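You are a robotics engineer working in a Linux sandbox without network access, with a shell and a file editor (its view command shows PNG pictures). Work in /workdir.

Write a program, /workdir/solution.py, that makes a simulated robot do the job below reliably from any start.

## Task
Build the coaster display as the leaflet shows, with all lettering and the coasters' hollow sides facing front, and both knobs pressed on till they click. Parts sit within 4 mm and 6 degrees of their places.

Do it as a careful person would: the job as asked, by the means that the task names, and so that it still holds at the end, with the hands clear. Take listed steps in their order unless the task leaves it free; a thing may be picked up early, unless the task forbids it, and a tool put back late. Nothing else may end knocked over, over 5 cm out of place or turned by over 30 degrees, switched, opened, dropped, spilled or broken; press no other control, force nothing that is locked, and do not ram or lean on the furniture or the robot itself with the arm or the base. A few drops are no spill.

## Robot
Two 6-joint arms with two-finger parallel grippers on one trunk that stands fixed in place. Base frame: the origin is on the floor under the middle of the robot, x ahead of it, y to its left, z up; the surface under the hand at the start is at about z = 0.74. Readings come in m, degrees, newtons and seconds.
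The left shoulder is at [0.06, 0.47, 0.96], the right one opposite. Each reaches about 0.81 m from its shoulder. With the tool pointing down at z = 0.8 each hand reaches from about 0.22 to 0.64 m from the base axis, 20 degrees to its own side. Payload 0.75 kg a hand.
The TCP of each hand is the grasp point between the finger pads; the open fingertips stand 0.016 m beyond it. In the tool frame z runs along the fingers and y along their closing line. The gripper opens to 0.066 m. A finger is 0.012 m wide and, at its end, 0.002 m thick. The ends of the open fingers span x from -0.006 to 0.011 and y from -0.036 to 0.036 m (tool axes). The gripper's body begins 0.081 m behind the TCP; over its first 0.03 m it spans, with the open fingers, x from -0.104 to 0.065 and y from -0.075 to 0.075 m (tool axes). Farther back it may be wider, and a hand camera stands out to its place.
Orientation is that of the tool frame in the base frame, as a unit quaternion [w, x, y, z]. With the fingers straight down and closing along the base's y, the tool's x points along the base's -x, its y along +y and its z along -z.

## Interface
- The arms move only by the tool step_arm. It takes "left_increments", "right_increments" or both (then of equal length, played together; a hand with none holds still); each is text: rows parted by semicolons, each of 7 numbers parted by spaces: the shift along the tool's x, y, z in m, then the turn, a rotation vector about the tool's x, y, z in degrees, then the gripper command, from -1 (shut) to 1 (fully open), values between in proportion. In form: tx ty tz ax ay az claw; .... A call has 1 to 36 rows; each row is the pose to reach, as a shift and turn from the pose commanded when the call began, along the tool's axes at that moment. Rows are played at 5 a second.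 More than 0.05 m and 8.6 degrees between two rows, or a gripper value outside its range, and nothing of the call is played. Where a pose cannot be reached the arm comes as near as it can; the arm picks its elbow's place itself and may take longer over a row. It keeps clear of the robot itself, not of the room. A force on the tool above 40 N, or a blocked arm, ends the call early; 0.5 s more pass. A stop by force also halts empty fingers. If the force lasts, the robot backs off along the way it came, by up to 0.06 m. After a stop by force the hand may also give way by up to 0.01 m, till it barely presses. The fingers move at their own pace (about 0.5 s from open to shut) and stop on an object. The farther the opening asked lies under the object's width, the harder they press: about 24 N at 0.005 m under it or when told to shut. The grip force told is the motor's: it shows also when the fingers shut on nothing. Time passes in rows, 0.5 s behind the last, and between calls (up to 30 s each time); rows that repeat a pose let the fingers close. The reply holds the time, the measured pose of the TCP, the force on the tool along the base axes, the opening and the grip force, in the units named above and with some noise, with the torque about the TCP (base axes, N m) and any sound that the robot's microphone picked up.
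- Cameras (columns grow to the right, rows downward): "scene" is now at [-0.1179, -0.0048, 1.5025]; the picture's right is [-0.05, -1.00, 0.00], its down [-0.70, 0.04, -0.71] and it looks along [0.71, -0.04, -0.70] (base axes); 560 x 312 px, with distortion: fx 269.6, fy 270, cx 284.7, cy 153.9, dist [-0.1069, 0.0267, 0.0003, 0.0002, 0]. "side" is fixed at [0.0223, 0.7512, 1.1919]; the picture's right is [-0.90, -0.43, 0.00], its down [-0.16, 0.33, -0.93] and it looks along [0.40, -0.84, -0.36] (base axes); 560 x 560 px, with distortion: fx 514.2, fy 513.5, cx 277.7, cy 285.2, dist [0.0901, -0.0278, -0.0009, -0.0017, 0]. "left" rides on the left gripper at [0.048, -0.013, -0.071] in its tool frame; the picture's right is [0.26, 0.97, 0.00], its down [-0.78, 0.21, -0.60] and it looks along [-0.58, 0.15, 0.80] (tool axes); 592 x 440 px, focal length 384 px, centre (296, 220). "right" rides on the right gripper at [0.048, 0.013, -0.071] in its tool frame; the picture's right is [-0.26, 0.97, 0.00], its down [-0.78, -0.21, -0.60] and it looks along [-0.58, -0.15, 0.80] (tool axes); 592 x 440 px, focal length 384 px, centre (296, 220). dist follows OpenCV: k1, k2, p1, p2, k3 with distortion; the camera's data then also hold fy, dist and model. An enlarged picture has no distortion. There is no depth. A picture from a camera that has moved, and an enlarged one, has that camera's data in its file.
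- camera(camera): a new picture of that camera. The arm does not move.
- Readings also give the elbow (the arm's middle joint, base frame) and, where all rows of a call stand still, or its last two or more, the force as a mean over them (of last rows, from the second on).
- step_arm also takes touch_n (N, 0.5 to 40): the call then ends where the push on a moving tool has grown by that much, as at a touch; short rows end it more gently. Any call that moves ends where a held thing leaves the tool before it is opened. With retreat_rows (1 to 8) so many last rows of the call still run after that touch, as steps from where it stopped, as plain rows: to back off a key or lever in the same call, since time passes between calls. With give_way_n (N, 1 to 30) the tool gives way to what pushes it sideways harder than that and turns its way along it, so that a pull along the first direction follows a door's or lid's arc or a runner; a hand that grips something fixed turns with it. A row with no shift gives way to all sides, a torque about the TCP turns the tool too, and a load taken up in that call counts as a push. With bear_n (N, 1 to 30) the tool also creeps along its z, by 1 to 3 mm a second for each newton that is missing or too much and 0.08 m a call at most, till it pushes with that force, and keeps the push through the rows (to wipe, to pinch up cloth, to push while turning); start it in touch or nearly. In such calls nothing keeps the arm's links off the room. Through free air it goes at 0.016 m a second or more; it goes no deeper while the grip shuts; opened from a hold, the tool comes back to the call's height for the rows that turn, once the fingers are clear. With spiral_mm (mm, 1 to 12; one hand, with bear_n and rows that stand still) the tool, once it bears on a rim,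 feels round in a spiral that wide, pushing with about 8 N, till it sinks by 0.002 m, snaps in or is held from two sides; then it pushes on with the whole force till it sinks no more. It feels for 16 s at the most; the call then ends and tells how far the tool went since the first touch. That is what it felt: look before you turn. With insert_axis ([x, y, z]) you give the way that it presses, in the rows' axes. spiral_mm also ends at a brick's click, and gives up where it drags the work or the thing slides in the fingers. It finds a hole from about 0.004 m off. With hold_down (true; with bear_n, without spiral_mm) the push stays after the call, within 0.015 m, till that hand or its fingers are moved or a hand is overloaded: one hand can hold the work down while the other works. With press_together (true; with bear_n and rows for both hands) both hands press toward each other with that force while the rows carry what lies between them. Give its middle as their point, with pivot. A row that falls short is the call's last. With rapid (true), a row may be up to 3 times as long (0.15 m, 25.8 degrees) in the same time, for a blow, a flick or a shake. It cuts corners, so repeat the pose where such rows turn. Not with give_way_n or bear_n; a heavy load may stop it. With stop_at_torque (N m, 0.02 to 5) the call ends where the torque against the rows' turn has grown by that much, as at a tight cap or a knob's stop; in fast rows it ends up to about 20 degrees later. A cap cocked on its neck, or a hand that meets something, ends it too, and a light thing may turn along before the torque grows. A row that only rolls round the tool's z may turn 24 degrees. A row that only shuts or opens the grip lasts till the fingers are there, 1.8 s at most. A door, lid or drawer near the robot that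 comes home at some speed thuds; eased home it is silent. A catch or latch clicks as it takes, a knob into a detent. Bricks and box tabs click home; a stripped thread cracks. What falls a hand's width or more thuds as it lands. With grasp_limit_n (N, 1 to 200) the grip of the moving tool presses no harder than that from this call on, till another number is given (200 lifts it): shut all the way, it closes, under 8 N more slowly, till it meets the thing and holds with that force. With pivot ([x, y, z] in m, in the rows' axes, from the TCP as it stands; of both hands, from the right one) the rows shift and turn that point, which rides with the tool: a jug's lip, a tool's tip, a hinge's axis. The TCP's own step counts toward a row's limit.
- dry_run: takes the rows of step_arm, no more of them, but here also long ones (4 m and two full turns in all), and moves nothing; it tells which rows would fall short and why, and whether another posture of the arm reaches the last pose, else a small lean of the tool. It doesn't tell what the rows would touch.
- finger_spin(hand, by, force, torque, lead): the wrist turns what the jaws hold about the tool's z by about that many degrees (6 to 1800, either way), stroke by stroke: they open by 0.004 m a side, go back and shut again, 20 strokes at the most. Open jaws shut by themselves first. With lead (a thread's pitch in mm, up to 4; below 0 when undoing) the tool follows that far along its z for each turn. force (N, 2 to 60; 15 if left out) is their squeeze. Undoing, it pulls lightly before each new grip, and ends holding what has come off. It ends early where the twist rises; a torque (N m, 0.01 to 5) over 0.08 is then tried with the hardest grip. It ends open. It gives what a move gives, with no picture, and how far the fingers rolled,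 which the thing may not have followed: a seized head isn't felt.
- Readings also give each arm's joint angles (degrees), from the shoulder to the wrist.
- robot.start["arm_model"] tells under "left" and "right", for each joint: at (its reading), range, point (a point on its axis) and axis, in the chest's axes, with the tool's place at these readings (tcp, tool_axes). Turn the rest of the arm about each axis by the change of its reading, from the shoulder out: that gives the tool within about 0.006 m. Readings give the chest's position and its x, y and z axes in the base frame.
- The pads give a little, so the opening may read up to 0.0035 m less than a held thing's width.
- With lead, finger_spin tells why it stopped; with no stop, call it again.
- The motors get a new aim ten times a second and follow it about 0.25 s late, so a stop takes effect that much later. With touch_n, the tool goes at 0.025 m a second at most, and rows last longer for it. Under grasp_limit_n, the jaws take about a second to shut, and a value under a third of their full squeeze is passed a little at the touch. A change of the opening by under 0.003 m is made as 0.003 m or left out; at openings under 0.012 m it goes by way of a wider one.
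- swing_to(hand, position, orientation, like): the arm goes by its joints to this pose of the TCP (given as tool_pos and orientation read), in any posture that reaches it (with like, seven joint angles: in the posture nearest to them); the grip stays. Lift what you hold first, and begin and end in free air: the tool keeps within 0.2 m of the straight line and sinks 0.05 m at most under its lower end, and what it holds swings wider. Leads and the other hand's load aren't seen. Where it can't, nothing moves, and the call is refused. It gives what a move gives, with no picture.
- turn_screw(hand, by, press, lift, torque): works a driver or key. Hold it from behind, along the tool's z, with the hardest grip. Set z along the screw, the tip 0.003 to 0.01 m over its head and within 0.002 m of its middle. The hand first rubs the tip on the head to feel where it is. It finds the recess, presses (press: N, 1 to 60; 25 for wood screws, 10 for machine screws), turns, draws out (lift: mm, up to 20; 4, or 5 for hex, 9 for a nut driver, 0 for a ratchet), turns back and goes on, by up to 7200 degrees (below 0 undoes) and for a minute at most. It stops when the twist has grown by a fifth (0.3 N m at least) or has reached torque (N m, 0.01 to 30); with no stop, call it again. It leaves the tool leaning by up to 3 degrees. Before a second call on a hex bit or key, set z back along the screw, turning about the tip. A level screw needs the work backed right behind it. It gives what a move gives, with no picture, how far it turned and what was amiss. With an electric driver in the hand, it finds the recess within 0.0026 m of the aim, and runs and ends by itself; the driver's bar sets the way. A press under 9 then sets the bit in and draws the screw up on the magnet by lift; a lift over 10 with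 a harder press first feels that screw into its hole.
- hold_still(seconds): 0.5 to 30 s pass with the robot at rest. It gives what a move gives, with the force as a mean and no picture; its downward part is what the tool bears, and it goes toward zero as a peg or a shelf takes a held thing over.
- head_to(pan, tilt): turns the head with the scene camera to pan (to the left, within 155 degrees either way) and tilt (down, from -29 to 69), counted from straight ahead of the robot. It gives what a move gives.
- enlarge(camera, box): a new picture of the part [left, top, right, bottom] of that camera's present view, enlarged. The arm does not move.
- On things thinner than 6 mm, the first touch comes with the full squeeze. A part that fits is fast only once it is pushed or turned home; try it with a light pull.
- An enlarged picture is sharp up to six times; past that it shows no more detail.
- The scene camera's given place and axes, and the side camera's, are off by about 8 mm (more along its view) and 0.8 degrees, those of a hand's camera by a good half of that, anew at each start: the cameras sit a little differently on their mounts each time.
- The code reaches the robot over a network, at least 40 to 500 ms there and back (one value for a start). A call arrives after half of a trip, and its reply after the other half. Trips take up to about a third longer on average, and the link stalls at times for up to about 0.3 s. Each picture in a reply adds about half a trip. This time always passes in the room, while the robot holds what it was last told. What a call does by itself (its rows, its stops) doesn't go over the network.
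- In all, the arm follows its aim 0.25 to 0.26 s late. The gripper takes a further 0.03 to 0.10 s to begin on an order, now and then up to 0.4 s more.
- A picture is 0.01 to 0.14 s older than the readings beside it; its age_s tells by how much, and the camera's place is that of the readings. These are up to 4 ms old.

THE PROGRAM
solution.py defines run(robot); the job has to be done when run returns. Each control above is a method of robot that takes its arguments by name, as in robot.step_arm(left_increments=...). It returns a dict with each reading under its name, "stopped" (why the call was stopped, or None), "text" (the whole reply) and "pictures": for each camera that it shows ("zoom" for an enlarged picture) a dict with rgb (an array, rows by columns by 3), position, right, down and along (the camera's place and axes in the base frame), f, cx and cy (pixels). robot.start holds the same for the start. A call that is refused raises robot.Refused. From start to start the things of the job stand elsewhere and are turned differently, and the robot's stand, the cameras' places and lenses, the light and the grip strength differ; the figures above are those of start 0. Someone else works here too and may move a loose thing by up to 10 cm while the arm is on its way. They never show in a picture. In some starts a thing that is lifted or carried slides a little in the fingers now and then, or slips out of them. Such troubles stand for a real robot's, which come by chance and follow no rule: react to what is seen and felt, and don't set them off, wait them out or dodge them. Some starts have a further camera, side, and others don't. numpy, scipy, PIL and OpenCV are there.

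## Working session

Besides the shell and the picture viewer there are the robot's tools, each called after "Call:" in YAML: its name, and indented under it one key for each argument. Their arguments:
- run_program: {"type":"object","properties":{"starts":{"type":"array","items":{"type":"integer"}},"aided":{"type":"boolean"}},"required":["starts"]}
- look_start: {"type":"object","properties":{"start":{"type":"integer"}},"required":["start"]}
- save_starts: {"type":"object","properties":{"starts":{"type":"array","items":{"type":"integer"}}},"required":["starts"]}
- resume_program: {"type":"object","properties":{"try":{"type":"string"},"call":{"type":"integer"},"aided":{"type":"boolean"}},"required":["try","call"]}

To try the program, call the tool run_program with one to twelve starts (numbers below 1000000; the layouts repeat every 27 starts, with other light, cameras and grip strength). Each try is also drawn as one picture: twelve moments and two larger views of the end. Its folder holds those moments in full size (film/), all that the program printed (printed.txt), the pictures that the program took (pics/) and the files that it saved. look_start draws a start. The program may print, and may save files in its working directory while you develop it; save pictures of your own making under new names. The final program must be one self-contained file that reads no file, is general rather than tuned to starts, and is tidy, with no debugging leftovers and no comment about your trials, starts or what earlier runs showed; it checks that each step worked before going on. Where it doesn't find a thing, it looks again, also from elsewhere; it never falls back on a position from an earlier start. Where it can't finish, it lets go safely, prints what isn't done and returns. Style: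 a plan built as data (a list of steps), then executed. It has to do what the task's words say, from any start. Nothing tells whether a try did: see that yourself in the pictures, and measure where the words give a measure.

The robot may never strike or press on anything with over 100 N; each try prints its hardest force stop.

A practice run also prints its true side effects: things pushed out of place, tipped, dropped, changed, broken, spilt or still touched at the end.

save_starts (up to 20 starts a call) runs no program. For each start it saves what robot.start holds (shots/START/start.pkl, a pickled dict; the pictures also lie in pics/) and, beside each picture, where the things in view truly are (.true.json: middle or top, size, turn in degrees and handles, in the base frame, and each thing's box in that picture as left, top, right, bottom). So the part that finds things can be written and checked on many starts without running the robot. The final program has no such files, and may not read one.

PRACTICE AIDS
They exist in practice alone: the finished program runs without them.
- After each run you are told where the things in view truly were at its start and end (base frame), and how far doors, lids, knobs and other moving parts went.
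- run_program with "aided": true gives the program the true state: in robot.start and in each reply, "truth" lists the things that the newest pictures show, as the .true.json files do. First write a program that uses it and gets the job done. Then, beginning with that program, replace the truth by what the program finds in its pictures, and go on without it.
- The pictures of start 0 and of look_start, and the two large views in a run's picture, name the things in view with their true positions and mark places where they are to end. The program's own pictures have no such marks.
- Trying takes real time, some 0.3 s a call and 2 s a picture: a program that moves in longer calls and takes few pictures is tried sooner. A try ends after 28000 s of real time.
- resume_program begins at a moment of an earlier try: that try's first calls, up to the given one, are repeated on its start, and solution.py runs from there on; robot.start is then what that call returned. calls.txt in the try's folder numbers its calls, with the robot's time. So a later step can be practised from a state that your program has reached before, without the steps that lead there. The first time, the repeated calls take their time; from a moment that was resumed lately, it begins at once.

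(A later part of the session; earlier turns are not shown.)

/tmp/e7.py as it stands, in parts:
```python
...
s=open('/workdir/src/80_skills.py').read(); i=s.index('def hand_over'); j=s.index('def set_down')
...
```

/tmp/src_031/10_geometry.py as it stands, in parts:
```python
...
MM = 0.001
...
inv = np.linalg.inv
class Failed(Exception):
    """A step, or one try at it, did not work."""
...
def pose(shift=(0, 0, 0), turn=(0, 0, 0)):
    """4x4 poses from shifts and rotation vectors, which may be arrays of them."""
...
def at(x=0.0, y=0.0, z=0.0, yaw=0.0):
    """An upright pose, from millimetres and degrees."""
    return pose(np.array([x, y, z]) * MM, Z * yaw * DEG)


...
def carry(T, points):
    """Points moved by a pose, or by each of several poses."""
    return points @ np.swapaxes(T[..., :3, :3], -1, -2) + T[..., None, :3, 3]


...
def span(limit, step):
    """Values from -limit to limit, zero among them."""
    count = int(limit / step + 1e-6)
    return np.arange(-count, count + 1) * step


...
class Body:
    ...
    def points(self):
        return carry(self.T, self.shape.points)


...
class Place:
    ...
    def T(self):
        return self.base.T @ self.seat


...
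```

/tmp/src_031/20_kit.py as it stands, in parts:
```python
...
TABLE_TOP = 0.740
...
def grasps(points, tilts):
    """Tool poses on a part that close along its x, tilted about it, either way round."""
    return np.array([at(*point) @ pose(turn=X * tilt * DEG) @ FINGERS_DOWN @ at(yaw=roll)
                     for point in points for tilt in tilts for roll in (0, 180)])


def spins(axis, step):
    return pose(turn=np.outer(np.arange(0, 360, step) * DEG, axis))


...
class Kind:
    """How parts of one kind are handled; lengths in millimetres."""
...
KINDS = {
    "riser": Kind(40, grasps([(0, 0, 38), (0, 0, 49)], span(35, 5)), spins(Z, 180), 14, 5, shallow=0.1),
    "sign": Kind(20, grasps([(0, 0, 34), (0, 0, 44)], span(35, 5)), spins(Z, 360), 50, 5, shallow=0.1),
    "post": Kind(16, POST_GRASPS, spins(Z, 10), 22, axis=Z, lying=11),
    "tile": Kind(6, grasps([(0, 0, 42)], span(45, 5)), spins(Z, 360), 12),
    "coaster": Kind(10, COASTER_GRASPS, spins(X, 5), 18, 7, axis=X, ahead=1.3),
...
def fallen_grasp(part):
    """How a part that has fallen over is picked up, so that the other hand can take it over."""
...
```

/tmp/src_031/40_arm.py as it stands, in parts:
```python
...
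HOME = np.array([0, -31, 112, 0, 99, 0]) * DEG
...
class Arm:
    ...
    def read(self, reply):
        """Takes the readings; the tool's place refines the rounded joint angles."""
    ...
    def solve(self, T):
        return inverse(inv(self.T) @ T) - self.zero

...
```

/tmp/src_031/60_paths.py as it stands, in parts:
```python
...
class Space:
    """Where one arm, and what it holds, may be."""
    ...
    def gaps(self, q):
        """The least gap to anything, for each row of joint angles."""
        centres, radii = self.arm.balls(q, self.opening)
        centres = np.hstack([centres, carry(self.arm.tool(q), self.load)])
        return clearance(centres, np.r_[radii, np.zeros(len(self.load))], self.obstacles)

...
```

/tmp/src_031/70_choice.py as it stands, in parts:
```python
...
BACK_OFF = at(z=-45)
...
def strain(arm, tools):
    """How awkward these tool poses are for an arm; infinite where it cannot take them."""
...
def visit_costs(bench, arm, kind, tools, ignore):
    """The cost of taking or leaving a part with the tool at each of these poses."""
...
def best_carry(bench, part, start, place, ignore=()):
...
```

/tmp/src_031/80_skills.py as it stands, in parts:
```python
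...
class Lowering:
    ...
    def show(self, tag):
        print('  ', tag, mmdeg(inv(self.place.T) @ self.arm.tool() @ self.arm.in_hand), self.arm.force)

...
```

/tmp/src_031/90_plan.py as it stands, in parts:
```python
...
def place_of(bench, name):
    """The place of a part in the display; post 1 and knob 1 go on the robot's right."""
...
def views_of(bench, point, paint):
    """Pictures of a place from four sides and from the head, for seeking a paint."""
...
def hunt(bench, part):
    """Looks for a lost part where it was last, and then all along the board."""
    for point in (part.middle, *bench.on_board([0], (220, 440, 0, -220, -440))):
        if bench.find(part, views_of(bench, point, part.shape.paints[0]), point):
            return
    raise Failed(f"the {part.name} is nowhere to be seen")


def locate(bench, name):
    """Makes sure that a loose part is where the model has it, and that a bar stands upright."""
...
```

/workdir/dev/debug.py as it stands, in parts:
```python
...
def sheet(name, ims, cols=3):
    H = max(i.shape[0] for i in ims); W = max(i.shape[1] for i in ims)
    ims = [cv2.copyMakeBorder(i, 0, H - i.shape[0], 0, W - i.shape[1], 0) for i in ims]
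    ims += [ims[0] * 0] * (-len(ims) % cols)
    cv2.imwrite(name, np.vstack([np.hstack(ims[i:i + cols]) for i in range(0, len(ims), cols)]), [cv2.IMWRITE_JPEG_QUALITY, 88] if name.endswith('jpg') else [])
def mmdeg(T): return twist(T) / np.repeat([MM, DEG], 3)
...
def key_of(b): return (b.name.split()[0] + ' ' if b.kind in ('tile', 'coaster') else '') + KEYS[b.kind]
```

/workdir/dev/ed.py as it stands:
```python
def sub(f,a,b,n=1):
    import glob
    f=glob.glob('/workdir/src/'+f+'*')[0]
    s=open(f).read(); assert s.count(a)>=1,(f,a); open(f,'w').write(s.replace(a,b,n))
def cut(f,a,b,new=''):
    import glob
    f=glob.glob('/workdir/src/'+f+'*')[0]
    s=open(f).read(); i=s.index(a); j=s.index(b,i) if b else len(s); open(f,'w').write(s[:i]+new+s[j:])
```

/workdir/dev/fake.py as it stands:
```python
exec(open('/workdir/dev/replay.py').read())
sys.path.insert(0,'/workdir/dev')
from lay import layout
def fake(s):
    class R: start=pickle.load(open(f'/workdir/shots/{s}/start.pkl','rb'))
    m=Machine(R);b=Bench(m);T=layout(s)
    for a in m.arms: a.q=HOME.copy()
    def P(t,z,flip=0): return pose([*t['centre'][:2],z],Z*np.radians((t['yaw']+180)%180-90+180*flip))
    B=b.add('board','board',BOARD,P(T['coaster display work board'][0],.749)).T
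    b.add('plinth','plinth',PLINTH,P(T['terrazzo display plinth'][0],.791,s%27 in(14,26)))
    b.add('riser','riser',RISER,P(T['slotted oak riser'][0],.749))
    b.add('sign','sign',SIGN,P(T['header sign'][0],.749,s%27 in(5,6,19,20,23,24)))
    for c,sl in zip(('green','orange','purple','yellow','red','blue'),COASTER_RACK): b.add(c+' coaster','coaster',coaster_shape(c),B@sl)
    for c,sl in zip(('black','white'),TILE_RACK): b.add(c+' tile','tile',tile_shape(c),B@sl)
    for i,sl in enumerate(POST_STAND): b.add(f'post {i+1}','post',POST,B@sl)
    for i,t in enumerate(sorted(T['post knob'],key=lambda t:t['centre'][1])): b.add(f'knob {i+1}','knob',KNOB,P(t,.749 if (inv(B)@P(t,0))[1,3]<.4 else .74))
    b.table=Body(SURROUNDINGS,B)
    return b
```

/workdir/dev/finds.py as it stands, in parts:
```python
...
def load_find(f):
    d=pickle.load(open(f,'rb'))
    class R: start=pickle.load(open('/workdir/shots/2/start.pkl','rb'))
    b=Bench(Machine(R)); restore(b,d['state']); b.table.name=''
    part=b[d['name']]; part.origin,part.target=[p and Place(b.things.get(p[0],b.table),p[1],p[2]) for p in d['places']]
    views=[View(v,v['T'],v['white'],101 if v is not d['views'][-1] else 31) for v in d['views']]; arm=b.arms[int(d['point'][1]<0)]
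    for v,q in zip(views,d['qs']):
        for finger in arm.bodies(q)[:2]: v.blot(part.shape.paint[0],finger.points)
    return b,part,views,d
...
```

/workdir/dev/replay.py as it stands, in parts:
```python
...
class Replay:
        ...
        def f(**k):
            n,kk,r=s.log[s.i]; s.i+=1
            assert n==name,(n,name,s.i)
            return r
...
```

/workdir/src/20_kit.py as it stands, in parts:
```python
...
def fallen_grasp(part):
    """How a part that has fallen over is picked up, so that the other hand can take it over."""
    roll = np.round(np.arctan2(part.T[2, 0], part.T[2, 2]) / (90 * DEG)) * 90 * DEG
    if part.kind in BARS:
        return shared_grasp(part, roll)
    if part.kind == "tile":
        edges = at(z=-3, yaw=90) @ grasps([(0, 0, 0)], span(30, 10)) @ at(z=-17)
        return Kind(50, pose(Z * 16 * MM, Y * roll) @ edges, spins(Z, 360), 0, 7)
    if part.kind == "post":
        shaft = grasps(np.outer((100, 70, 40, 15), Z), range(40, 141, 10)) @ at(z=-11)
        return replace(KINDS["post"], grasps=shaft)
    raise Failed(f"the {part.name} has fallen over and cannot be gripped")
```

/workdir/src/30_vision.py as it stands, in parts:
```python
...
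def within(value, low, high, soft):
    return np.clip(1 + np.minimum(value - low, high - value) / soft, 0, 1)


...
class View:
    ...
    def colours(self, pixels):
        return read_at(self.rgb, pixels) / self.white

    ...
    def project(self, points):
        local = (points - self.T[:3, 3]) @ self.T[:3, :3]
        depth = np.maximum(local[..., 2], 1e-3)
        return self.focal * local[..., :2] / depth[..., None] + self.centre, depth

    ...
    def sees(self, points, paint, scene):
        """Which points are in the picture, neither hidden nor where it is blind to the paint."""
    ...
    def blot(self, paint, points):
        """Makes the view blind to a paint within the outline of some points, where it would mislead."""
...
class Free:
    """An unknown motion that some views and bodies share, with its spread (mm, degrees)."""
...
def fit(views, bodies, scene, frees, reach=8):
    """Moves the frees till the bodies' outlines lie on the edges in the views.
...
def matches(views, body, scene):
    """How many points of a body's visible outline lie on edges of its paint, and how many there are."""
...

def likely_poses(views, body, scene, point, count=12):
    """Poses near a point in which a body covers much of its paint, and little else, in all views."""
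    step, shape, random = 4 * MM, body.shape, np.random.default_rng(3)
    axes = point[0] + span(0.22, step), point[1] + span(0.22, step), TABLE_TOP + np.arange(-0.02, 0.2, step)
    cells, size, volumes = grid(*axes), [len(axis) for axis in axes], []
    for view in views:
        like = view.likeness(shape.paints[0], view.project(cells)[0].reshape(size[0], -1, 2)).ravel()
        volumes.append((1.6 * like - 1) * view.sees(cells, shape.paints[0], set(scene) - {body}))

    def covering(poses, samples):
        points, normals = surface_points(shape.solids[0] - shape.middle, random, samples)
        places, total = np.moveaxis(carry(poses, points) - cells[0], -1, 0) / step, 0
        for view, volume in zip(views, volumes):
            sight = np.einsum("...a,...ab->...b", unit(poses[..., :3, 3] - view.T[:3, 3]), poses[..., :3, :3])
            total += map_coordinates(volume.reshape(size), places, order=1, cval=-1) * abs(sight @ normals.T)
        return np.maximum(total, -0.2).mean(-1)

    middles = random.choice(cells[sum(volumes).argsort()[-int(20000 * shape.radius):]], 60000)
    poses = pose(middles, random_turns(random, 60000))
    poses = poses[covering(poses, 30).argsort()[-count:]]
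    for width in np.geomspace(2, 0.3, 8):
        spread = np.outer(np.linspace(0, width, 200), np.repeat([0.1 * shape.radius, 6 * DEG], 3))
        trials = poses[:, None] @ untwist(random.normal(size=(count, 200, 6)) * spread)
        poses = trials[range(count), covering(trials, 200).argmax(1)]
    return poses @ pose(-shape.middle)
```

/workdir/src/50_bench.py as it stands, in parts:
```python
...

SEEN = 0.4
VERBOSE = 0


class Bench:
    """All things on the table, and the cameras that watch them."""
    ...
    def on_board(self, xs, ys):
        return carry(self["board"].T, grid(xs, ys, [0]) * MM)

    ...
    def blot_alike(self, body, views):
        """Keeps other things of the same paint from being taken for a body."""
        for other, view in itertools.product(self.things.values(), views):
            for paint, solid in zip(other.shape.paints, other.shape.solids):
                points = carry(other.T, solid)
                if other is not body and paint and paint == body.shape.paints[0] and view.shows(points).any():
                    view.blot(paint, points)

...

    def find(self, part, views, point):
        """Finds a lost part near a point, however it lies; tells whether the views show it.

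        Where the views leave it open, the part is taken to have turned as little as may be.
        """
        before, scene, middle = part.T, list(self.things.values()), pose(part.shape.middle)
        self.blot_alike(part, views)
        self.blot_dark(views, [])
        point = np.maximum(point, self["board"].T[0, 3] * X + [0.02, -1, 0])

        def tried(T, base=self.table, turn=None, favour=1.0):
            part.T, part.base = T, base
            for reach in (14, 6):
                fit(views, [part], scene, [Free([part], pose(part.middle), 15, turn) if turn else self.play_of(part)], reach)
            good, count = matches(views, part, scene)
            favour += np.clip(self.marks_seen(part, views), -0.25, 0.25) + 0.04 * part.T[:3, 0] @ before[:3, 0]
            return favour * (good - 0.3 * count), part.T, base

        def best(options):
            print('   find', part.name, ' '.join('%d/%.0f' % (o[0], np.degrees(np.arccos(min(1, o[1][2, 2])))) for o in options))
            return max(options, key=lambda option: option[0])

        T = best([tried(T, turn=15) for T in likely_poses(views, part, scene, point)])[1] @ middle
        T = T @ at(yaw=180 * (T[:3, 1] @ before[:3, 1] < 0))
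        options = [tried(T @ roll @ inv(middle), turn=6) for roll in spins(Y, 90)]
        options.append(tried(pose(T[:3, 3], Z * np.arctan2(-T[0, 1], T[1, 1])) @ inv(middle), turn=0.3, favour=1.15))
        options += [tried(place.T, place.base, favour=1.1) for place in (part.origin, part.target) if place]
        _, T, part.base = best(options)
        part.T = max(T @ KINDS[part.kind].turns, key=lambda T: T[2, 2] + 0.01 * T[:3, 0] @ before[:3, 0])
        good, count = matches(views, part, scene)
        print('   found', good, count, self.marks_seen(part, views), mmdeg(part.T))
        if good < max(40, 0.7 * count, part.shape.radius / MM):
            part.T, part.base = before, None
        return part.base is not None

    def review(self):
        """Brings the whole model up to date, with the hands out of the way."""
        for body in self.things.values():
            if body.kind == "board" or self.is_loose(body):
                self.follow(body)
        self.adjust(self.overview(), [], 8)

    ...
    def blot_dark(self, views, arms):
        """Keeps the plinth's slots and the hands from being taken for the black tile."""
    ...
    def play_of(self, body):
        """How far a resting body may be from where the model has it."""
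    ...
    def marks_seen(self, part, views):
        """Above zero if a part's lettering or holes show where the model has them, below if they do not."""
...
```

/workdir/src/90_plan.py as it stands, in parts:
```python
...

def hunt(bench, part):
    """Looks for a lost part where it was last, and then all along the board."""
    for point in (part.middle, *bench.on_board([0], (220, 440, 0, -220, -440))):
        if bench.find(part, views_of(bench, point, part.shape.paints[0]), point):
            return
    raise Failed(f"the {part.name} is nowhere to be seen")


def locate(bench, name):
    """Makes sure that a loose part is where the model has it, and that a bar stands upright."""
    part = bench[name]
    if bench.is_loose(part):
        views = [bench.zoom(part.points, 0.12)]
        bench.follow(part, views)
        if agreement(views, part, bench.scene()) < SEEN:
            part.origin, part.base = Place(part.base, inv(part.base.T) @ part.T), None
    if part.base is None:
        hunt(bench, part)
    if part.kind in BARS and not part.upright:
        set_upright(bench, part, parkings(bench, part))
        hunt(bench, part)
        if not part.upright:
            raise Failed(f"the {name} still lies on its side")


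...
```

View /workdir/dev/a.png

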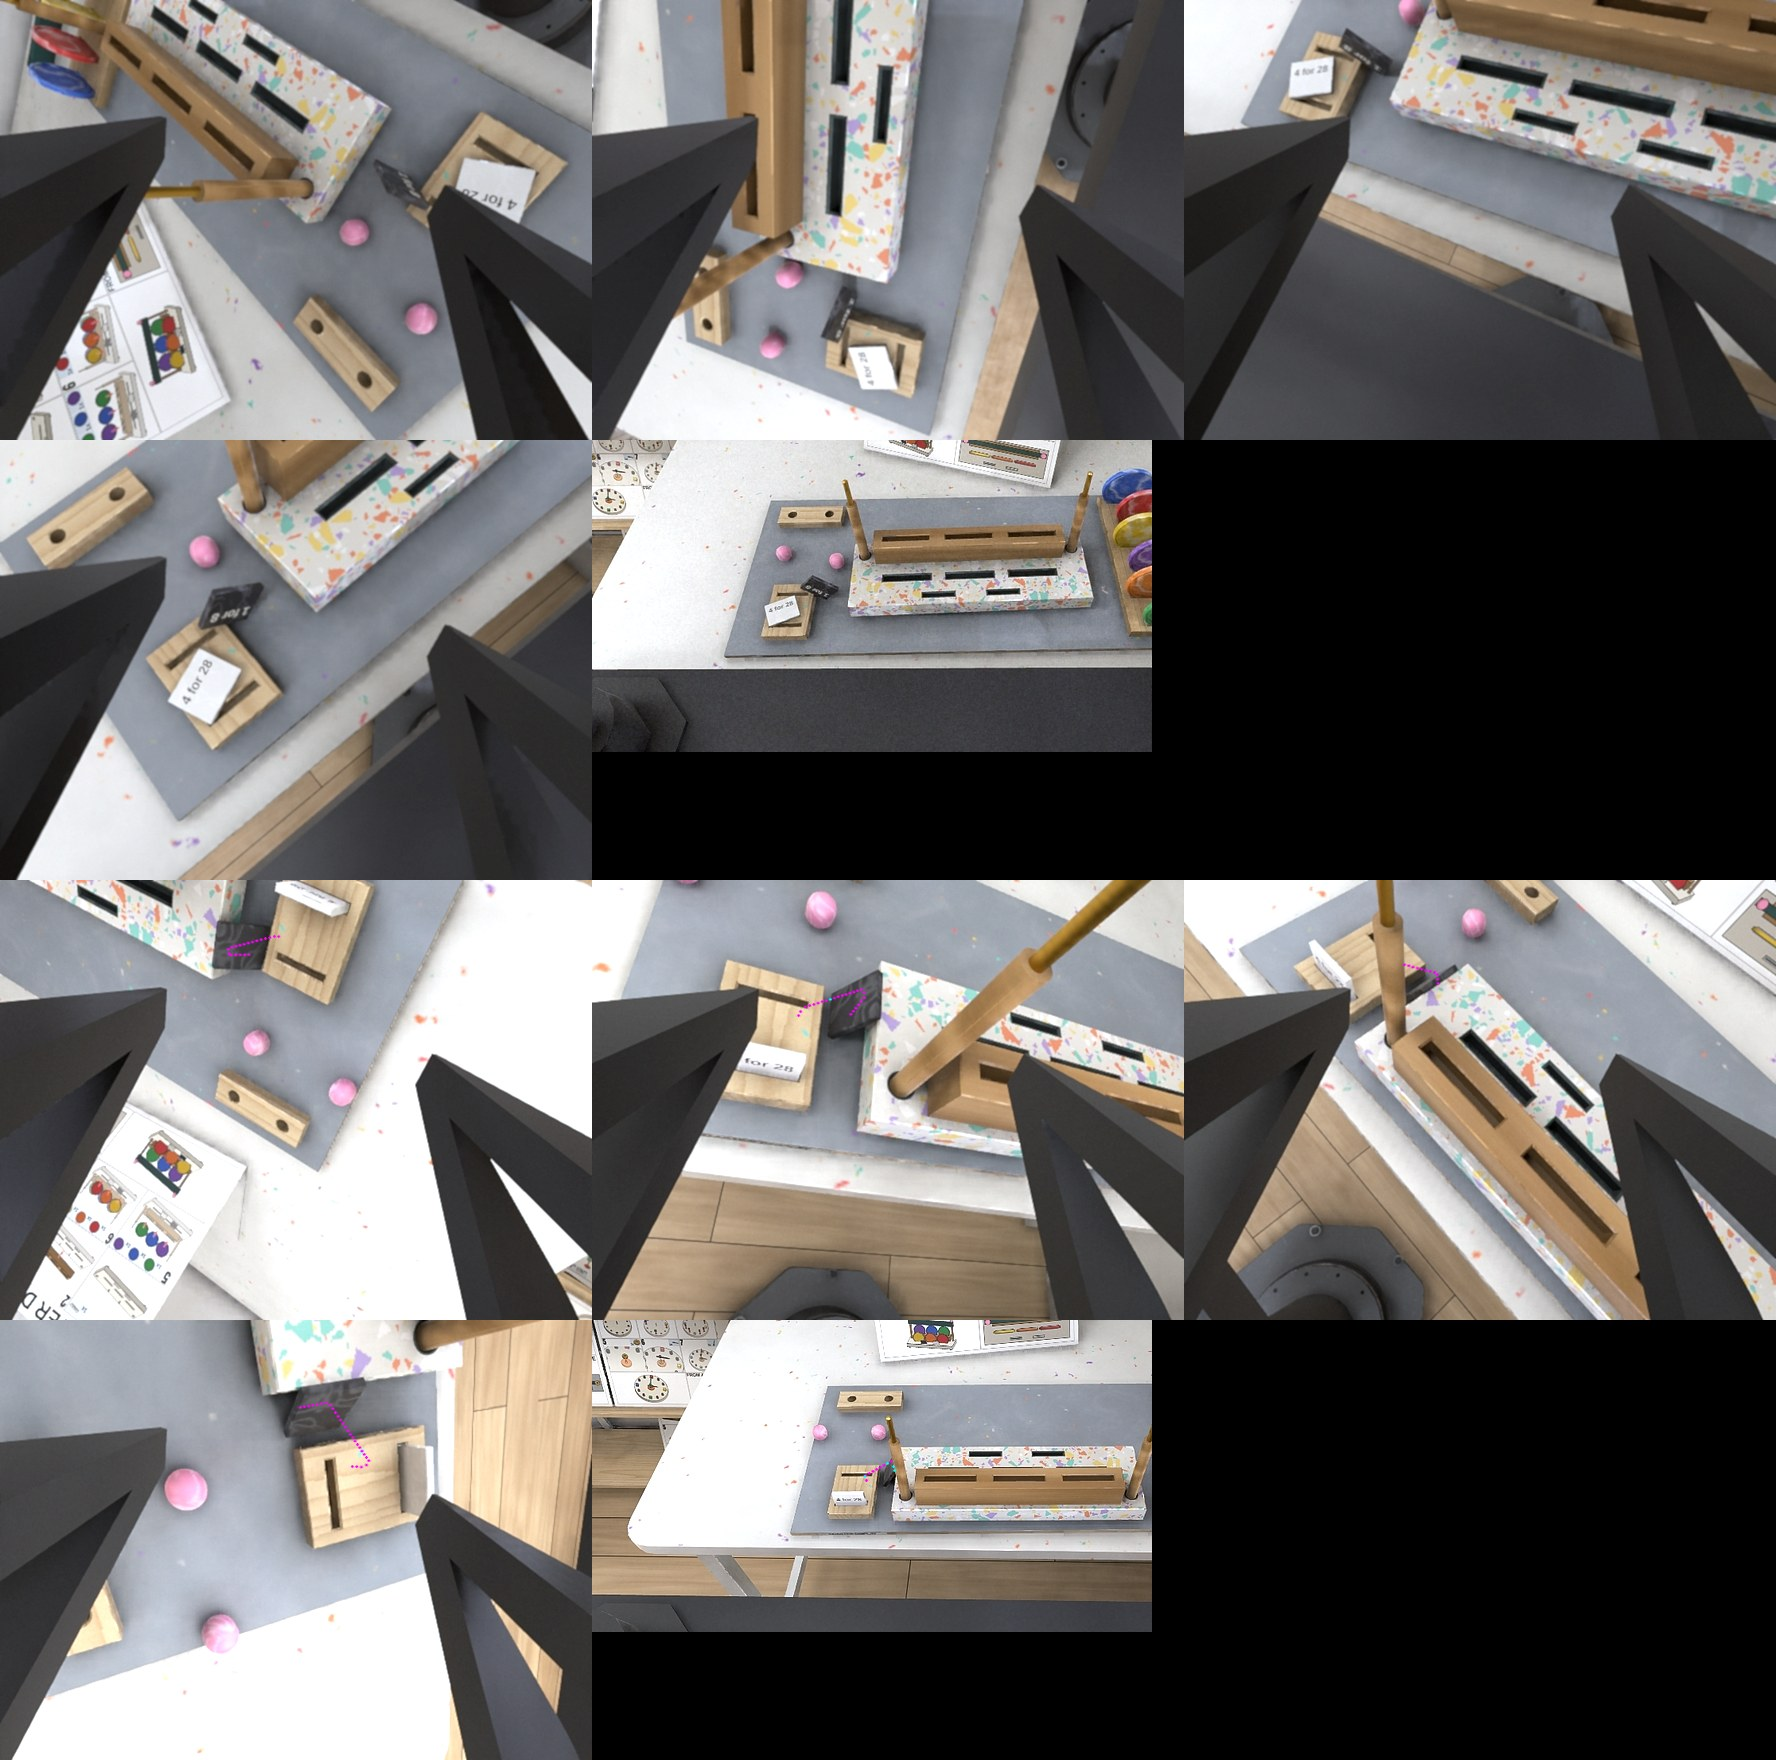

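```bash
cd /workdir; cat dev/lying.py | head -40; cat dev/replay.py | head -30; cat > /tmp/e2.py <<'E'
import sys
names=sys.argv[1:]
__name__='x'
exec(open('/workdir/dev/finds.py').read())
import io, contextlib
for n in names:
    b,part,views,d=load_find('/workdir/dev/finds/%s.pkl'%n)
    with contextlib.redirect_stdout(io.StringIO()): ok=b.find(part,views,d['point'])
    for a in b.arms: a.q=HOME.copy()
    print(n, part.name, ok, part.middle, 'z axis', part.T[:3,2], 'x', part.T[:3,0])
    place=place_of(b,part.name)
    print('  direct', best_carry(b,part,part.T,place).cost)
    kind=fallen_grasp(part) if part.kind!='coaster' else KINDS['coaster']
    holds=kind.holds.reshape(-1,4,4)
    for a in b.arms:
        tools=part.T@holds
        st=np.array([tools,tools@BACK_OFF]); c=strain(a,st).max(0); f=np.isfinite(c)
        g=Space(b,a,[part],kind.gap,alone=True).gaps(a.solve(tools[f])) if f.any() else np.array([-1])
        print('  ',a.side,'reach',f.sum(),'of',len(f),'best gap %.1f'%(g.max()/MM), 'cost', visit_costs(b,a,kind,tools,[part]).min())
E
python /tmp/e2.py 031_start111_01 031_start143_01 031_start110_11 031_start150_07 031_start134_08 031_start161_11
```

```text
exec(open('/workdir/dev/fake.py').read())
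from multiprocessing import Pool
real=print; print=lambda *a:None
def one(seed):
    global take,hand_over,put,move
    rng=np.random.default_rng(seed); b=fake(seed%27); b['plinth'].T=building_site(b).T; out=[]
    b['riser'].T,b['riser'].base=place_of(b,'riser').T,b['plinth']; b['sign'].T=b['board'].T@at(10,-445 if seed%2 else 445,-9,90)
    name={'post':'post %d'%(1+seed%2),'tile':('black tile','white tile')[seed%2],'sign':'sign'}[sys.argv[1]]; p=b[name]
    for n in ('post 1','post 2'):
        if n==name: break
        b[n].T,b[n].base=place_of(b,n).T,b['plinth']
    T0=p.T
    while True:
        p.T=shifted(T0,np.r_[rng.normal(size=2)*.05,0])@at(z={'post':9,'tile':-1,'sign':10}[p.kind],yaw=rng.uniform(0,360) if p.kind!='sign' else rng.uniform(-15,15))@pose(turn=Y*rng.choice([90,-90])*DEG)
        pts=carry(p.T,skin(p.shape))
        if clearance(pts[None],np.zeros(len(pts)),[x for x in b.things.values() if x is not p]+[b.table])[0]>-.003: break
    p.base=b.table; at0=p.T[:2,3].round(2); t0=time.time()
    def take(b,p,w):
        if w.cost==np.inf: raise Failed('no pick')
        out.append('take %s %.1f'%(w.arm.side[0],w.cost)); w.arm.q=w.arm.solve(p.T@w.hold); w.arm.opening=w.kind.width*MM; w.arm.clasp(p,w.kind,w.hold)
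    def hand_over(b,g,offer,w): out.append('over %.1f'%w.cost); g.held=None; g.q=HOME.copy()
    def put(b,arm,place): arm.held=None; arm.q=HOME.copy(); p.T,p.base=place.T,place.base
    try:
        if p.kind=='sign': set_upright(b,p,parkings(b,p))
        else:
            place=place_of(b,name); bring_nearer(b,p,place)
            if not is_mounted(b,name): move(b,p,best_carry(b,p,p.T,place))
    except Failed as e: out.append('!! %s'%e)
    return '%d %s %s %.0fs'%(seed,at0,' '.join(out),time.time()-t0)
with Pool(2) as p:
    for l in p.imap(one,range(int(sys.argv[2]))):
        if 'over' in l or '!!' in l: real(l)
import pickle,sys,glob
exec(''.join(open(f).read() for f in sorted(glob.glob('/workdir/src/*.py')))+open('/workdir/dev/debug.py').read())
def load(run):
    f=open(glob.glob(f'/workdir/runs/{run}*/rec.pkl')[0],'rb'); first=pickle.load(f); log=[]
    if isinstance(first,tuple): return first
    while True:
        try: log.append(pickle.load(f))
        except Exception: return first,log
class Replay:
    class Refused(Exception): pass
    is_replay=True
    def __init__(s,run): s.start,s.log=load(run); s.i=0
    def __getattr__(s,name):
        def f(**k):
            n,kk,r=s.log[s.i]; s.i+=1
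            assert n==name,(n,name,s.i)
            return r
        return f
def joint_history(run):
    """yields (side, aims of the call, q read after)"""
    start,log=load(run); arms={s:Arm(s,start) for s in SIDES}
    for n,k,r in log:
        if 'left_tool_pos' in r:
            for a in arms.values(): a.read(r)
        if n=='swing_to':
            a=arms[k['hand']]; a.aim=np.delete(k['like'],2)*DEG*a.signs
        if n=='step_arm':
            for s,a in arms.items():
                if s+'_increments' in k:
                    rows=np.array([[float(v) for v in x.split()] for x in k[s+'_increments'].split(';')])
031_start111_01 post 1 True [ 0.5  -0.01  0.76] z axis [ 0.62 -0.78 -0.01] x [ 0.77  0.62 -0.17]
  direct 17.2686688531442
   left reach 406 of 3168 best gap -2.1 cost inf
   right reach 338 of 3168 best gap -2.3 cost inf
031_start143_01 post 1 True [0.75 0.27 0.75] z axis [ 0.24  0.97 -0.01] x [ 0.97 -0.24  0.01]
  direct inf
   left reach 49 of 3168 best gap -16.6 cost inf
   right reach 0 of 3168 best gap -1000.0 cost inf
031_start110_11 red coaster True [ 0.57 -0.32  0.77] z axis [-0.88  0.01  0.48] x [0.48 0.01 0.88]
  direct inf
   left reach 0 of 144 best gap -1000.0 cost inf
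   right reach 46 of 144 best gap -10.7 cost inf
031_start150_07 red coaster True [ 0.47 -0.44  0.76] z axis [-0.04  0.95  0.31] x [ 0.02 -0.31  0.95]
  direct inf
   left reach 0 of 144 best gap -1000.0 cost inf
   right reach 34 of 144 best gap -26.3 cost inf
031_start134_08 orange coaster True [ 0.46 -0.36  0.77] z axis [-0.28  0.96  0.01] x [-0.    0.01 -1.  ]
  direct inf
   left reach 0 of 144 best gap -1000.0 cost inf
   right reach 58 of 144 best gap -35.4 cost inf
031_start161_11 purple coaster True [ 0.48 -0.4   0.77] z axis [ 0.25 -0.97  0.  ] x [-0.  0.  1.]
  direct inf
   left reach 0 of 144 best gap -1000.0 cost inf
   right reach 44 of 144 best gap -37.2 cost inf
```

```bash
cd /workdir; cat > /tmp/e3.py <<'E'
import sys
names=sys.argv[1:]
__name__='x'
exec(open('/workdir/dev/finds.py').read())
import io, contextlib
for n in names:
    b,part,views,d=load_find('/workdir/dev/finds/%s.pkl'%n)
    with contextlib.redirect_stdout(io.StringIO()): ok=b.find(part,views,d['point'])
    for a in b.arms: a.q=HOME.copy()
    print(n, part.name, ok, part.points[:,2].min()/MM, b['board'].T[2,3]/MM, part.T[2,3]/MM, carry(part.T,np.array([[0,0,.154]]))[0,2]/MM)
    kind=fallen_grasp(part)
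    holds=kind.holds.reshape(-1,4,4)
    for a in b.arms:
        tools=part.T@holds
        st=np.array([tools,tools@BACK_OFF]); c=strain(a,st).max(0); f=np.isfinite(c)
        S=Space(b,a,[part],kind.gap,alone=True); ob=S.obstacles; q=a.solve(tools[f]); g=S.gaps(q); i=g.argmax()
        for o in ob:
            S.obstacles=[o]; x=S.gaps(q[i:i+1])[0]
            if x<.02: print('  ',a.side,o.name,'%.1f'%(x/MM))
E
python /tmp/e3.py 031_start111_01 031_start134_01 031_start161_01 030_start83_03 028_start107_04
```

```text
031_start111_01 post 1 True 750.1451814125385 749.000000006206 759.1261655557731 757.9960640592959
   left board -1.4
   left riser -2.1
   left plinth 3.1
   left  7.6
   right board -2.3
   right riser 6.0
   right plinth 18.7
   right  6.7
031_start134_01 post 1 True 748.7061903679119 749.0000000359862 756.6314309480091 756.7435281946922
   left board -3.0
   left  6.0
   right board 1.2
   right plinth 2.8
   right  10.2
031_start161_01 post 1 True 748.0754652181769 748.9999999803294 756.6833413398184 756.0072403498041
   left board -0.1
   left plinth 6.6
   left knob 1 12.8
   left  8.9Traceback (most recent call last):
  File "/tmp/e3.py", line 16, in <module>
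    S=Space(b,a,[part],kind.gap,alone=True); ob=S.obstacles; q=a.solve(tools[f]); g=S.gaps(q); i=g.argmax()
                                                                                                 ~~~~~~~~^^
ValueError: attempt to get argmax of an empty sequence
```

```bash
cd /workdir; python - <<'E'
exec(open('dev/ed.py').read())
sub('30','''def likely_poses(views, body, scene, point, count=12):
    """Poses near a point in which a body covers much of its paint, and little else, in all views."""
    step, shape, random = 4 * MM, body.shape, np.random.default_rng(3)
    axes = point[0] + span(0.22, step), point[1] + span(0.22, step), TABLE_TOP + np.arange(-0.02, 0.2, step)
''','''def likely_poses(views, body, scene, box, count=12):
    """Poses in a box in which a body covers much of its paint, and little else, in all views."""
    step, shape, random = 4 * MM, body.shape, np.random.default_rng(3)
    axes = [np.arange(low, high, step) for low, high in box.T]
''')
cut('50','    def find(self, part, views, point):','    def review(self):','''    def find(self, part, views, point):
        """Seeks a lost part near a point, however it lies; returns how much of it the views show.

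        Where the views leave it open, the part is taken to have turned as little as may be.
        """
        before, scene, middle = part.T, list(self.things.values()), pose(part.shape.middle)
        self.blot_alike(part, views)
        self.blot_dark(views, [])
        reach = self["board"].T[:3, 3] + ON_TABLE
        if "white" in part.shape.paints:
            reach = self["board"].T[:3, 3] + ON_BOARD
            for view in views:
                view.blot("white", self["plinth"].points)
        box = np.clip(np.clip(point, *reach) + [[-0.22], [0.22]], *reach)

        def tried(T, base=self.table, turn=None, favour=1.0):
            part.T, part.base = T, base
            for pixels in (14, 6):
                free = Free([part], pose(part.middle), 15, turn) if turn else self.play_of(part)
                fit(views, [part], scene, [free], pixels)
            good, count = matches(views, part, scene)
            favour += np.clip(self.marks_seen(part, views), -0.25, 0.25) + 0.04 * part.T[:3, 0] @ before[:3, 0]
            return favour * (good - 0.3 * count), part.T, base

        def best(options):
            print('   find', part.name, ' '.join('%d/%.0f' % (o[0], np.degrees(np.arccos(min(1, o[1][2, 2])))) for o in options))
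            return max(options, key=lambda option: option[0])

        T = best([tried(T, turn=15) for T in likely_poses(views, part, scene, box)])[1] @ middle
        T = T @ at(yaw=180 * (T[:3, 1] @ before[:3, 1] < 0))
        rolls = spins(Y, 90) if part.kind != "tile" else np.vstack([spins(X, 90), at(yaw=180) @ spins(X, 90)])
        options = [tried(T @ roll @ inv(middle), turn=6) for roll in rolls]
        options.append(tried(pose(T[:3, 3], Z * np.arctan2(-T[0, 1], T[1, 1])) @ inv(middle), turn=0.3, favour=1.15))
        options += [tried(place.T, place.base, favour=1.1) for place in (part.origin, part.target) if place]
        _, T, part.base = best(options)
        part.T = max(T @ KINDS[part.kind].turns, key=lambda T: T[2, 2] + 0.01 * T[:3, 0] @ before[:3, 0])
        good, count = matches(views, part, scene)
        print('   found', good, count, self.marks_seen(part, views), mmdeg(part.T))
        return good / max(count, 60, 1.5 * part.shape.radius / MM)

''')
sub('50','''SEEN = 0.4
''','''SEEN = 0.4
# Where a lost part is sought, from the board's middle; white shows only against the board.
ON_TABLE = np.array([[-0.2, -0.66, -0.03], [0.36, 0.66, 0.19]])
ON_BOARD = np.array([[-0.17, -0.4, -0.01], [0.17, 0.4, 0.08]])
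''')
cut('90','def hunt(bench, part):','def locate(','''def hunt(bench, part):
    """Looks for a lost part where it was last, and then all along the board."""
    last, paint = part.T, part.shape.paints[0]
    for point in (part.middle, *bench.on_board([0], (220, 440, 0, -220, -440))):
        views = views_of(bench, point, paint)
        shown = bench.find(part, views, point)
        if SEEN < shown < 0.8:
            point, part.T, part.base = part.middle, last, None
            shown = bench.find(part, views + views_of(bench, point, paint), point)
        if shown > 0.6:
            return
        part.T, part.base = last, None
    raise Failed(f"the {part.name} is nowhere to be seen")


''')
sub('20','''    if part.kind == "tile":
        edges''','''    if part.kind == "tile" and abs(part.T[2, 0]) < 0.85:
        faces = grasps([(0, 0, 0)], range(0, 360, 15)) @ at(z=-21)
        return Kind(6, at(z=21) @ faces, spins(Z, 360), 0, 7)
    if part.kind == "tile":
        edges''')
sub('20','return replace(KINDS["post"], grasps=shaft)','return replace(KINDS["post"], grasps=shaft, slack=7)')
E
sed -i 's/ok=b.find(part,views,d\[.point.\])/ok=round(float(b.find(part,views,d["point"])),2)/' dev/finds.py
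sed -i "s/101 if v is not d\['views'\]\[-1\] else 31/101 if v['rgb'].shape[0]==440 else 31/" dev/finds.py
python dev/finds.py 031_start110_0[2468] 031_start134_0[235] 031_start161_0[3579] 031_start150_0[235] 030_start111_04 2>&1 | grep -E '=>|pkl|found' | paste - - - | cut -c1-230
```

```text
030_start111_04.pkl	   found 156.39865 169 1.6144586661867046 [376.23 300.36 760.28 -18.26  -0.11   1.67]	  => 0.93 [0.38 0.31 0.78] tilt 18 {(0.389, 0.298, 0.78, -89.0, 18)} 8 s
031_start110_02.pkl	   found 266.72235 269 3.9670914109134445 [281.97 297.45 772.8  -23.41  93.35  19.55]	  => 0.99 [0.3  0.31 0.77] tilt 96 {(0.311, 0.312, 0.768, -63.0, 90)} 4 s
031_start110_04.pkl	   found 269.74118 270 3.9682376458089754 [282.06 297.62 772.25 -23.32  93.2   19.82]	  => 1.0 [0.3  0.31 0.77] tilt 95 {(0.311, 0.312, 0.768, -63.0, 90)} 4 s
031_start110_06.pkl	   found 167.9551 217 1.9496235130940778 [ 336.49  235.13  796.26 -137.67    2.86    1.27]	  => 0.77 [0.34 0.25 0.78] tilt 138 {(0.347, 0.254, 0.781, 87.0, 138)} 9 s
031_start110_08.pkl	   found 136.47005 206 0.0 [342.36 257.75 761.28  -9.28 -48.   165.26]	  => 0.66 [0.34 0.25 0.78] tilt 33 {(0.347, 0.254, 0.781, 87.0, 138)} 8 s
031_start134_02.pkl	   found 118.848694 151 1.5642028882863106 [418.54 242.42 753.29   0.09  -1.99   1.14]	  => 0.79 [0.42 0.24 0.77] tilt 2 {(0.433, 0.249, 0.774, -89.0, 0)} 6 s
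031_start134_03.pkl	   found 72.38413 222 -0.5344425875181749 [385.56 338.51 750.07  19.84  17.1  -88.46]	  => 0.33 [0.38 0.33 0.77] tilt 24 {(0.409, 0.252, 0.786, -120.0, 0)} 4 s
031_start134_05.pkl	   found 66.36344 211 -0.5266912383870613 [ 388.84  322.21  787.7  -112.76  113.12   20.84]	  => 0.31 [0.39 0.33 0.77] tilt 156 {(0.409, 0.252, 0.786, -120.0, 0)} 4 s
031_start150_02.pkl	   found 235.3308 244 2.8927075857035423 [284.42 273.08 770.75   1.34  92.1   -6.32]	  => 0.96 [0.31 0.27 0.77] tilt 92 {(0.3, 0.272, 0.768, -94.0, 90)} 4 s
031_start150_03.pkl	   found 129.59702 181 2.3250716782579537 [335.43 213.72 751.28  -1.76  16.51 -11.61]	  => 0.72 [0.34 0.21 0.77] tilt 17 {(0.336, 0.215, 0.77, -100.0, 16)} 7 s
031_start150_05.pkl	   found 83.637726 171 1.204098590369259 [ 370.08  215.03  754.05 -105.06  -12.76  133.52]	  => 0.49 [0.35 0.21 0.76] tilt 76 {(0.336, 0.215, 0.77, -100.0, 16)} 7 s
031_start161_03.pkl	   found 164.3765 229 0.0 [417.56 172.14 772.35  91.53  53.28  90.61]	  => 0.72 [0.44 0.17 0.77] tilt 91 {(0.439, 0.189, 0.772, 92.0, 90)} 7 s
031_start161_05.pkl	   found 164.79541 248 0.0 [460.09 172.16 771.74 -46.52 -81.57  47.86]	  => 0.66 [0.44 0.17 0.77] tilt 90 {(0.439, 0.189, 0.772, 92.0, 90)} 7 s
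031_start161_07.pkl	   found 58.833782 158 -2.2746722447048215 [376.61 230.12 753.14   0.16   7.25   1.62]	  => 0.37 [0.38 0.23 0.77] tilt 7 {(0.386, 0.247, 0.786, -102.0, 0)} 4 s
031_start161_09.pkl	   found 57.780865 158 -2.242493053320362 [377.21 230.22 753.26   0.26   6.55   1.99]	  => 0.37 [0.38 0.23 0.77] tilt 7 {(0.386, 0.247, 0.786, -102.0, 0)} 4 s
```

```bash
cd /workdir; cat > /tmp/e4.py <<'E'
import sys
names=sys.argv[1:]
__name__='x'
exec(open('/workdir/dev/finds.py').read())
ims=[]
for n in names:
    b,part,views,d=load_find('/workdir/dev/finds/%s.pkl'%n)
    t=[t for t in d['truth'] if key_of(part) in t['name']][0]; c=np.array(t['centre'])-[.01,.005,0]
    for kind in (0,1):
      for v in views:
        im=(np.clip((v.rgb/v.white)[...,::-1],0,1.25)*204).astype('u1') if kind==0 else cv2.cvtColor(v.maps[part.shape.paints[0]],8)
        u,dep=v.project(c); r=.07*v.focal/dep
        ims.append(cv2.warpAffine(im,np.array([[110/r,0,110-u[0]*110/r],[0,110/r,110-u[1]*110/r]]),(220,220)))
sheet('/workdir/dev/a.png',ims,5)
E
python /tmp/e4.py 031_start134_03 031_start161_07 031_start150_05 031_start110_08
```

```text
(no output)
```

View /workdir/dev/a.png

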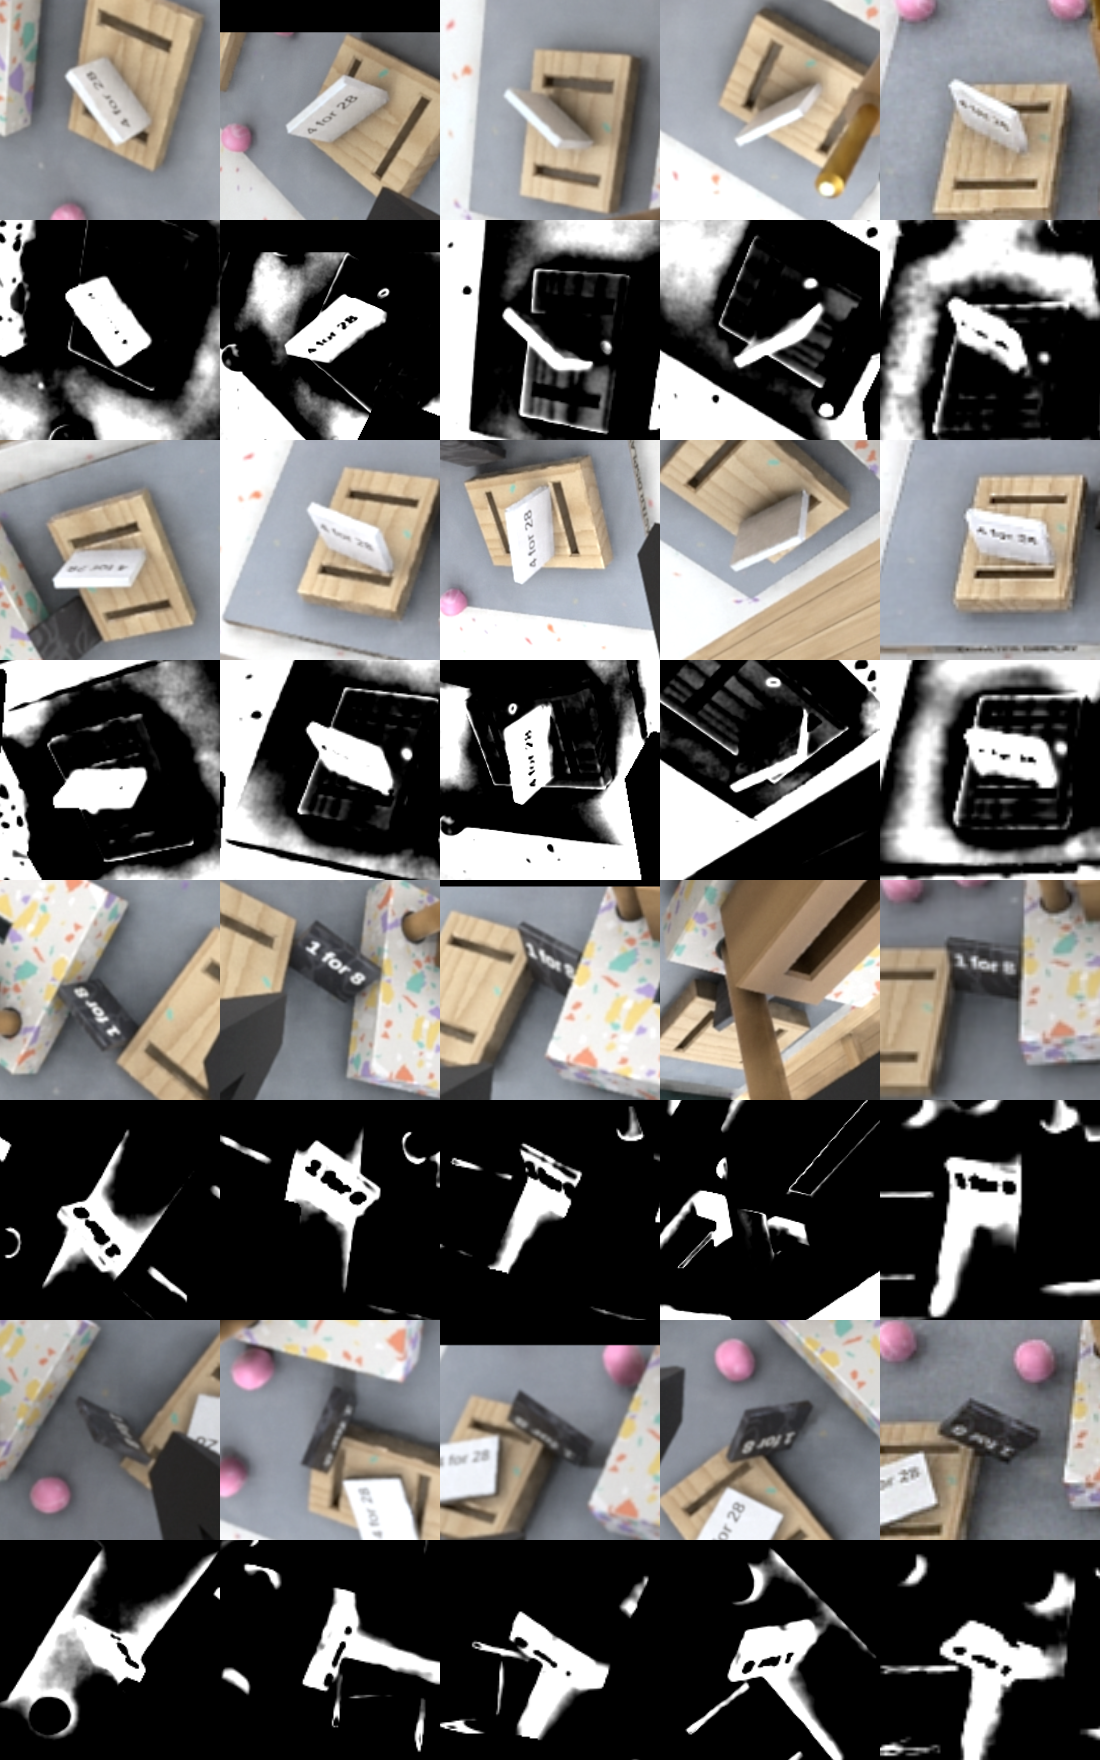

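```bash
cd /workdir; python - <<'E'
exec(open('dev/ed.py').read())
sub('50','''        self.blot_dark(views, [])
        reach = self["board"].T[:3, 3] + ON_TABLE
        if "white" in part.shape.paints:
            reach = self["board"].T[:3, 3] + ON_BOARD
            for view in views:
                view.blot("white", self["plinth"].points)
        box''','''        if part.kind == "tile":
            self.bring_out_tiles(views)
        reach = self["board"].T[:3, 3] + (ON_BOARD if "white" in part.shape.paints else ON_TABLE)
        box''')
sub('50','''    def find(self, part, views, point):''','''    def bring_out_tiles(self, views):
        """Keeps the plinth, the board and shadows on it from being taken for white or black."""
        self.blot_dark(views, [])
        spots = self.on_board(span(160, 20), span(390, 20))
        for view in views:
            view.blot("white", self["plinth"].points)
            pixels = view.project(spots[view.sees(spots, None, self.things.values())])[0]
            if len(pixels):
                value = cv2.GaussianBlur(view.rgb / view.white, (0, 0), 0.8).mean(-1)
                value /= np.percentile(view.colours(pixels[None]).mean(-1), 65)
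                for paint, limits in (("white", (WL, 9)), ("black", (0, BL))):
                    view.maps[paint][:] = view.maps[paint] * within(value, *limits, 0.1)

    def find(self, part, views, point):''')
sub('50','VERBOSE = 0','VERBOSE = 0\nWL, BL = 1.25, 0.62')
E
sed -i 's/^    t=\[t for/    b.bring_out_tiles(views)\n    t=[t for/' /tmp/e4.py
python /tmp/e4.py 031_start134_03 031_start161_07 031_start150_05 031_start110_08
cp dev/a.png dev/b.png
python dev/finds.py 031_start110_0[2468] 031_start134_0[235] 031_start161_0[3579] 031_start150_0[235] 030_start111_04 2>&1 | grep -E '=>|pkl|found' | paste - - - | cut -c1-230
```

```text
030_start111_04.pkl	   found 148.82538 169 1.6240243893194974 [376.17 300.41 760.21 -18.07   0.06   1.8 ]	  => 0.88 [0.38 0.31 0.78] tilt 18 {(0.389, 0.298, 0.78, -89.0, 18)} 8 s
031_start110_02.pkl	   found 263.54745 269 3.9682671462005015 [282.02 297.4  772.79 -23.47  93.31  19.65]	  => 0.98 [0.3  0.31 0.77] tilt 96 {(0.311, 0.312, 0.768, -63.0, 90)} 4 s
031_start110_04.pkl	   found 266.9608 270 3.968680547437994 [282.13 297.49 772.29 -23.32  93.3   20.16]	  => 0.99 [0.3  0.31 0.77] tilt 95 {(0.311, 0.312, 0.768, -63.0, 90)} 4 s
031_start110_06.pkl	   found 138.98631 202 0.0 [342.5  258.   761.11  -9.51 -47.96 164.97]	  => 0.69 [0.34 0.25 0.78] tilt 33 {(0.347, 0.254, 0.781, 87.0, 138)} 8 s
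031_start110_08.pkl	   found 171.6254 217 0.0 [ 336.73  235.43  796.33   -3.45 -166.71  -63.84]	  => 0.79 [0.34 0.25 0.78] tilt 138 {(0.347, 0.254, 0.781, 87.0, 138)} 6 s
031_start134_02.pkl	   found 117.7669 151 1.5623853646350427 [418.56 242.42 753.3    0.09  -2.04   1.13]	  => 0.78 [0.42 0.24 0.77] tilt 2 {(0.433, 0.249, 0.774, -89.0, 0)} 5 s
031_start134_03.pkl	   found 39.84768 101 0.0 [621.27 316.4  776.4  159.91  -0.51  76.83]	  => 0.39 [0.64 0.32 0.76] tilt 129 {(0.409, 0.252, 0.786, -120.0, 0)} 3 s
031_start134_05.pkl	   found 45.952377 109 0.0 [ 650.16  280.86  752.67   59.93   -2.44 -169.34]	  => 0.42 [0.64 0.28 0.77] tilt 39 {(0.409, 0.252, 0.786, -120.0, 0)} 3 s
031_start150_02.pkl	   found 233.2895 244 2.885145438975236 [284.42 273.08 770.9    1.46  92.37  -6.25]	  => 0.96 [0.31 0.27 0.77] tilt 92 {(0.3, 0.272, 0.768, -94.0, 90)} 4 s
031_start150_03.pkl	   found 129.0086 180 2.3329414861470044 [335.48 213.67 751.02  -1.56  16.63 -11.48]	  => 0.72 [0.34 0.21 0.77] tilt 17 {(0.336, 0.215, 0.77, -100.0, 16)} 6 s
031_start150_05.pkl	   found 131.2061 180 2.321675104572268 [335.39 213.36 751.01  -1.8   16.53 -11.56]	  => 0.73 [0.34 0.21 0.77] tilt 17 {(0.336, 0.215, 0.77, -100.0, 16)} 6 s
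031_start161_03.pkl	   found 166.67116 229 0.0 [417.48 172.21 772.44  91.8   53.19  90.79]	  => 0.73 [0.44 0.17 0.77] tilt 91 {(0.439, 0.189, 0.772, 92.0, 90)} 6 s
031_start161_05.pkl	   found 73.653206 169 0.0 [438.63 194.85 764.56  75.98 -71.36  64.6 ]	  => 0.44 [0.44 0.17 0.76] tilt 96 {(0.439, 0.189, 0.772, 92.0, 90)} 5 s
031_start161_07.pkl	   found 54.895836 159 0.3643627129660423 [375.39 232.22 753.45  -0.33   7.34  -0.13]	  => 0.35 [0.38 0.23 0.77] tilt 7 {(0.386, 0.247, 0.786, -102.0, 0)} 3 s
031_start161_09.pkl	   found 34.82331 70 -0.1780116661008901 [647.76 295.73 769.58  82.48 -38.59  37.3 ]	  => 0.5 [0.65 0.27 0.77] tilt 89 {(0.386, 0.247, 0.786, -102.0, 0)} 3 s
```

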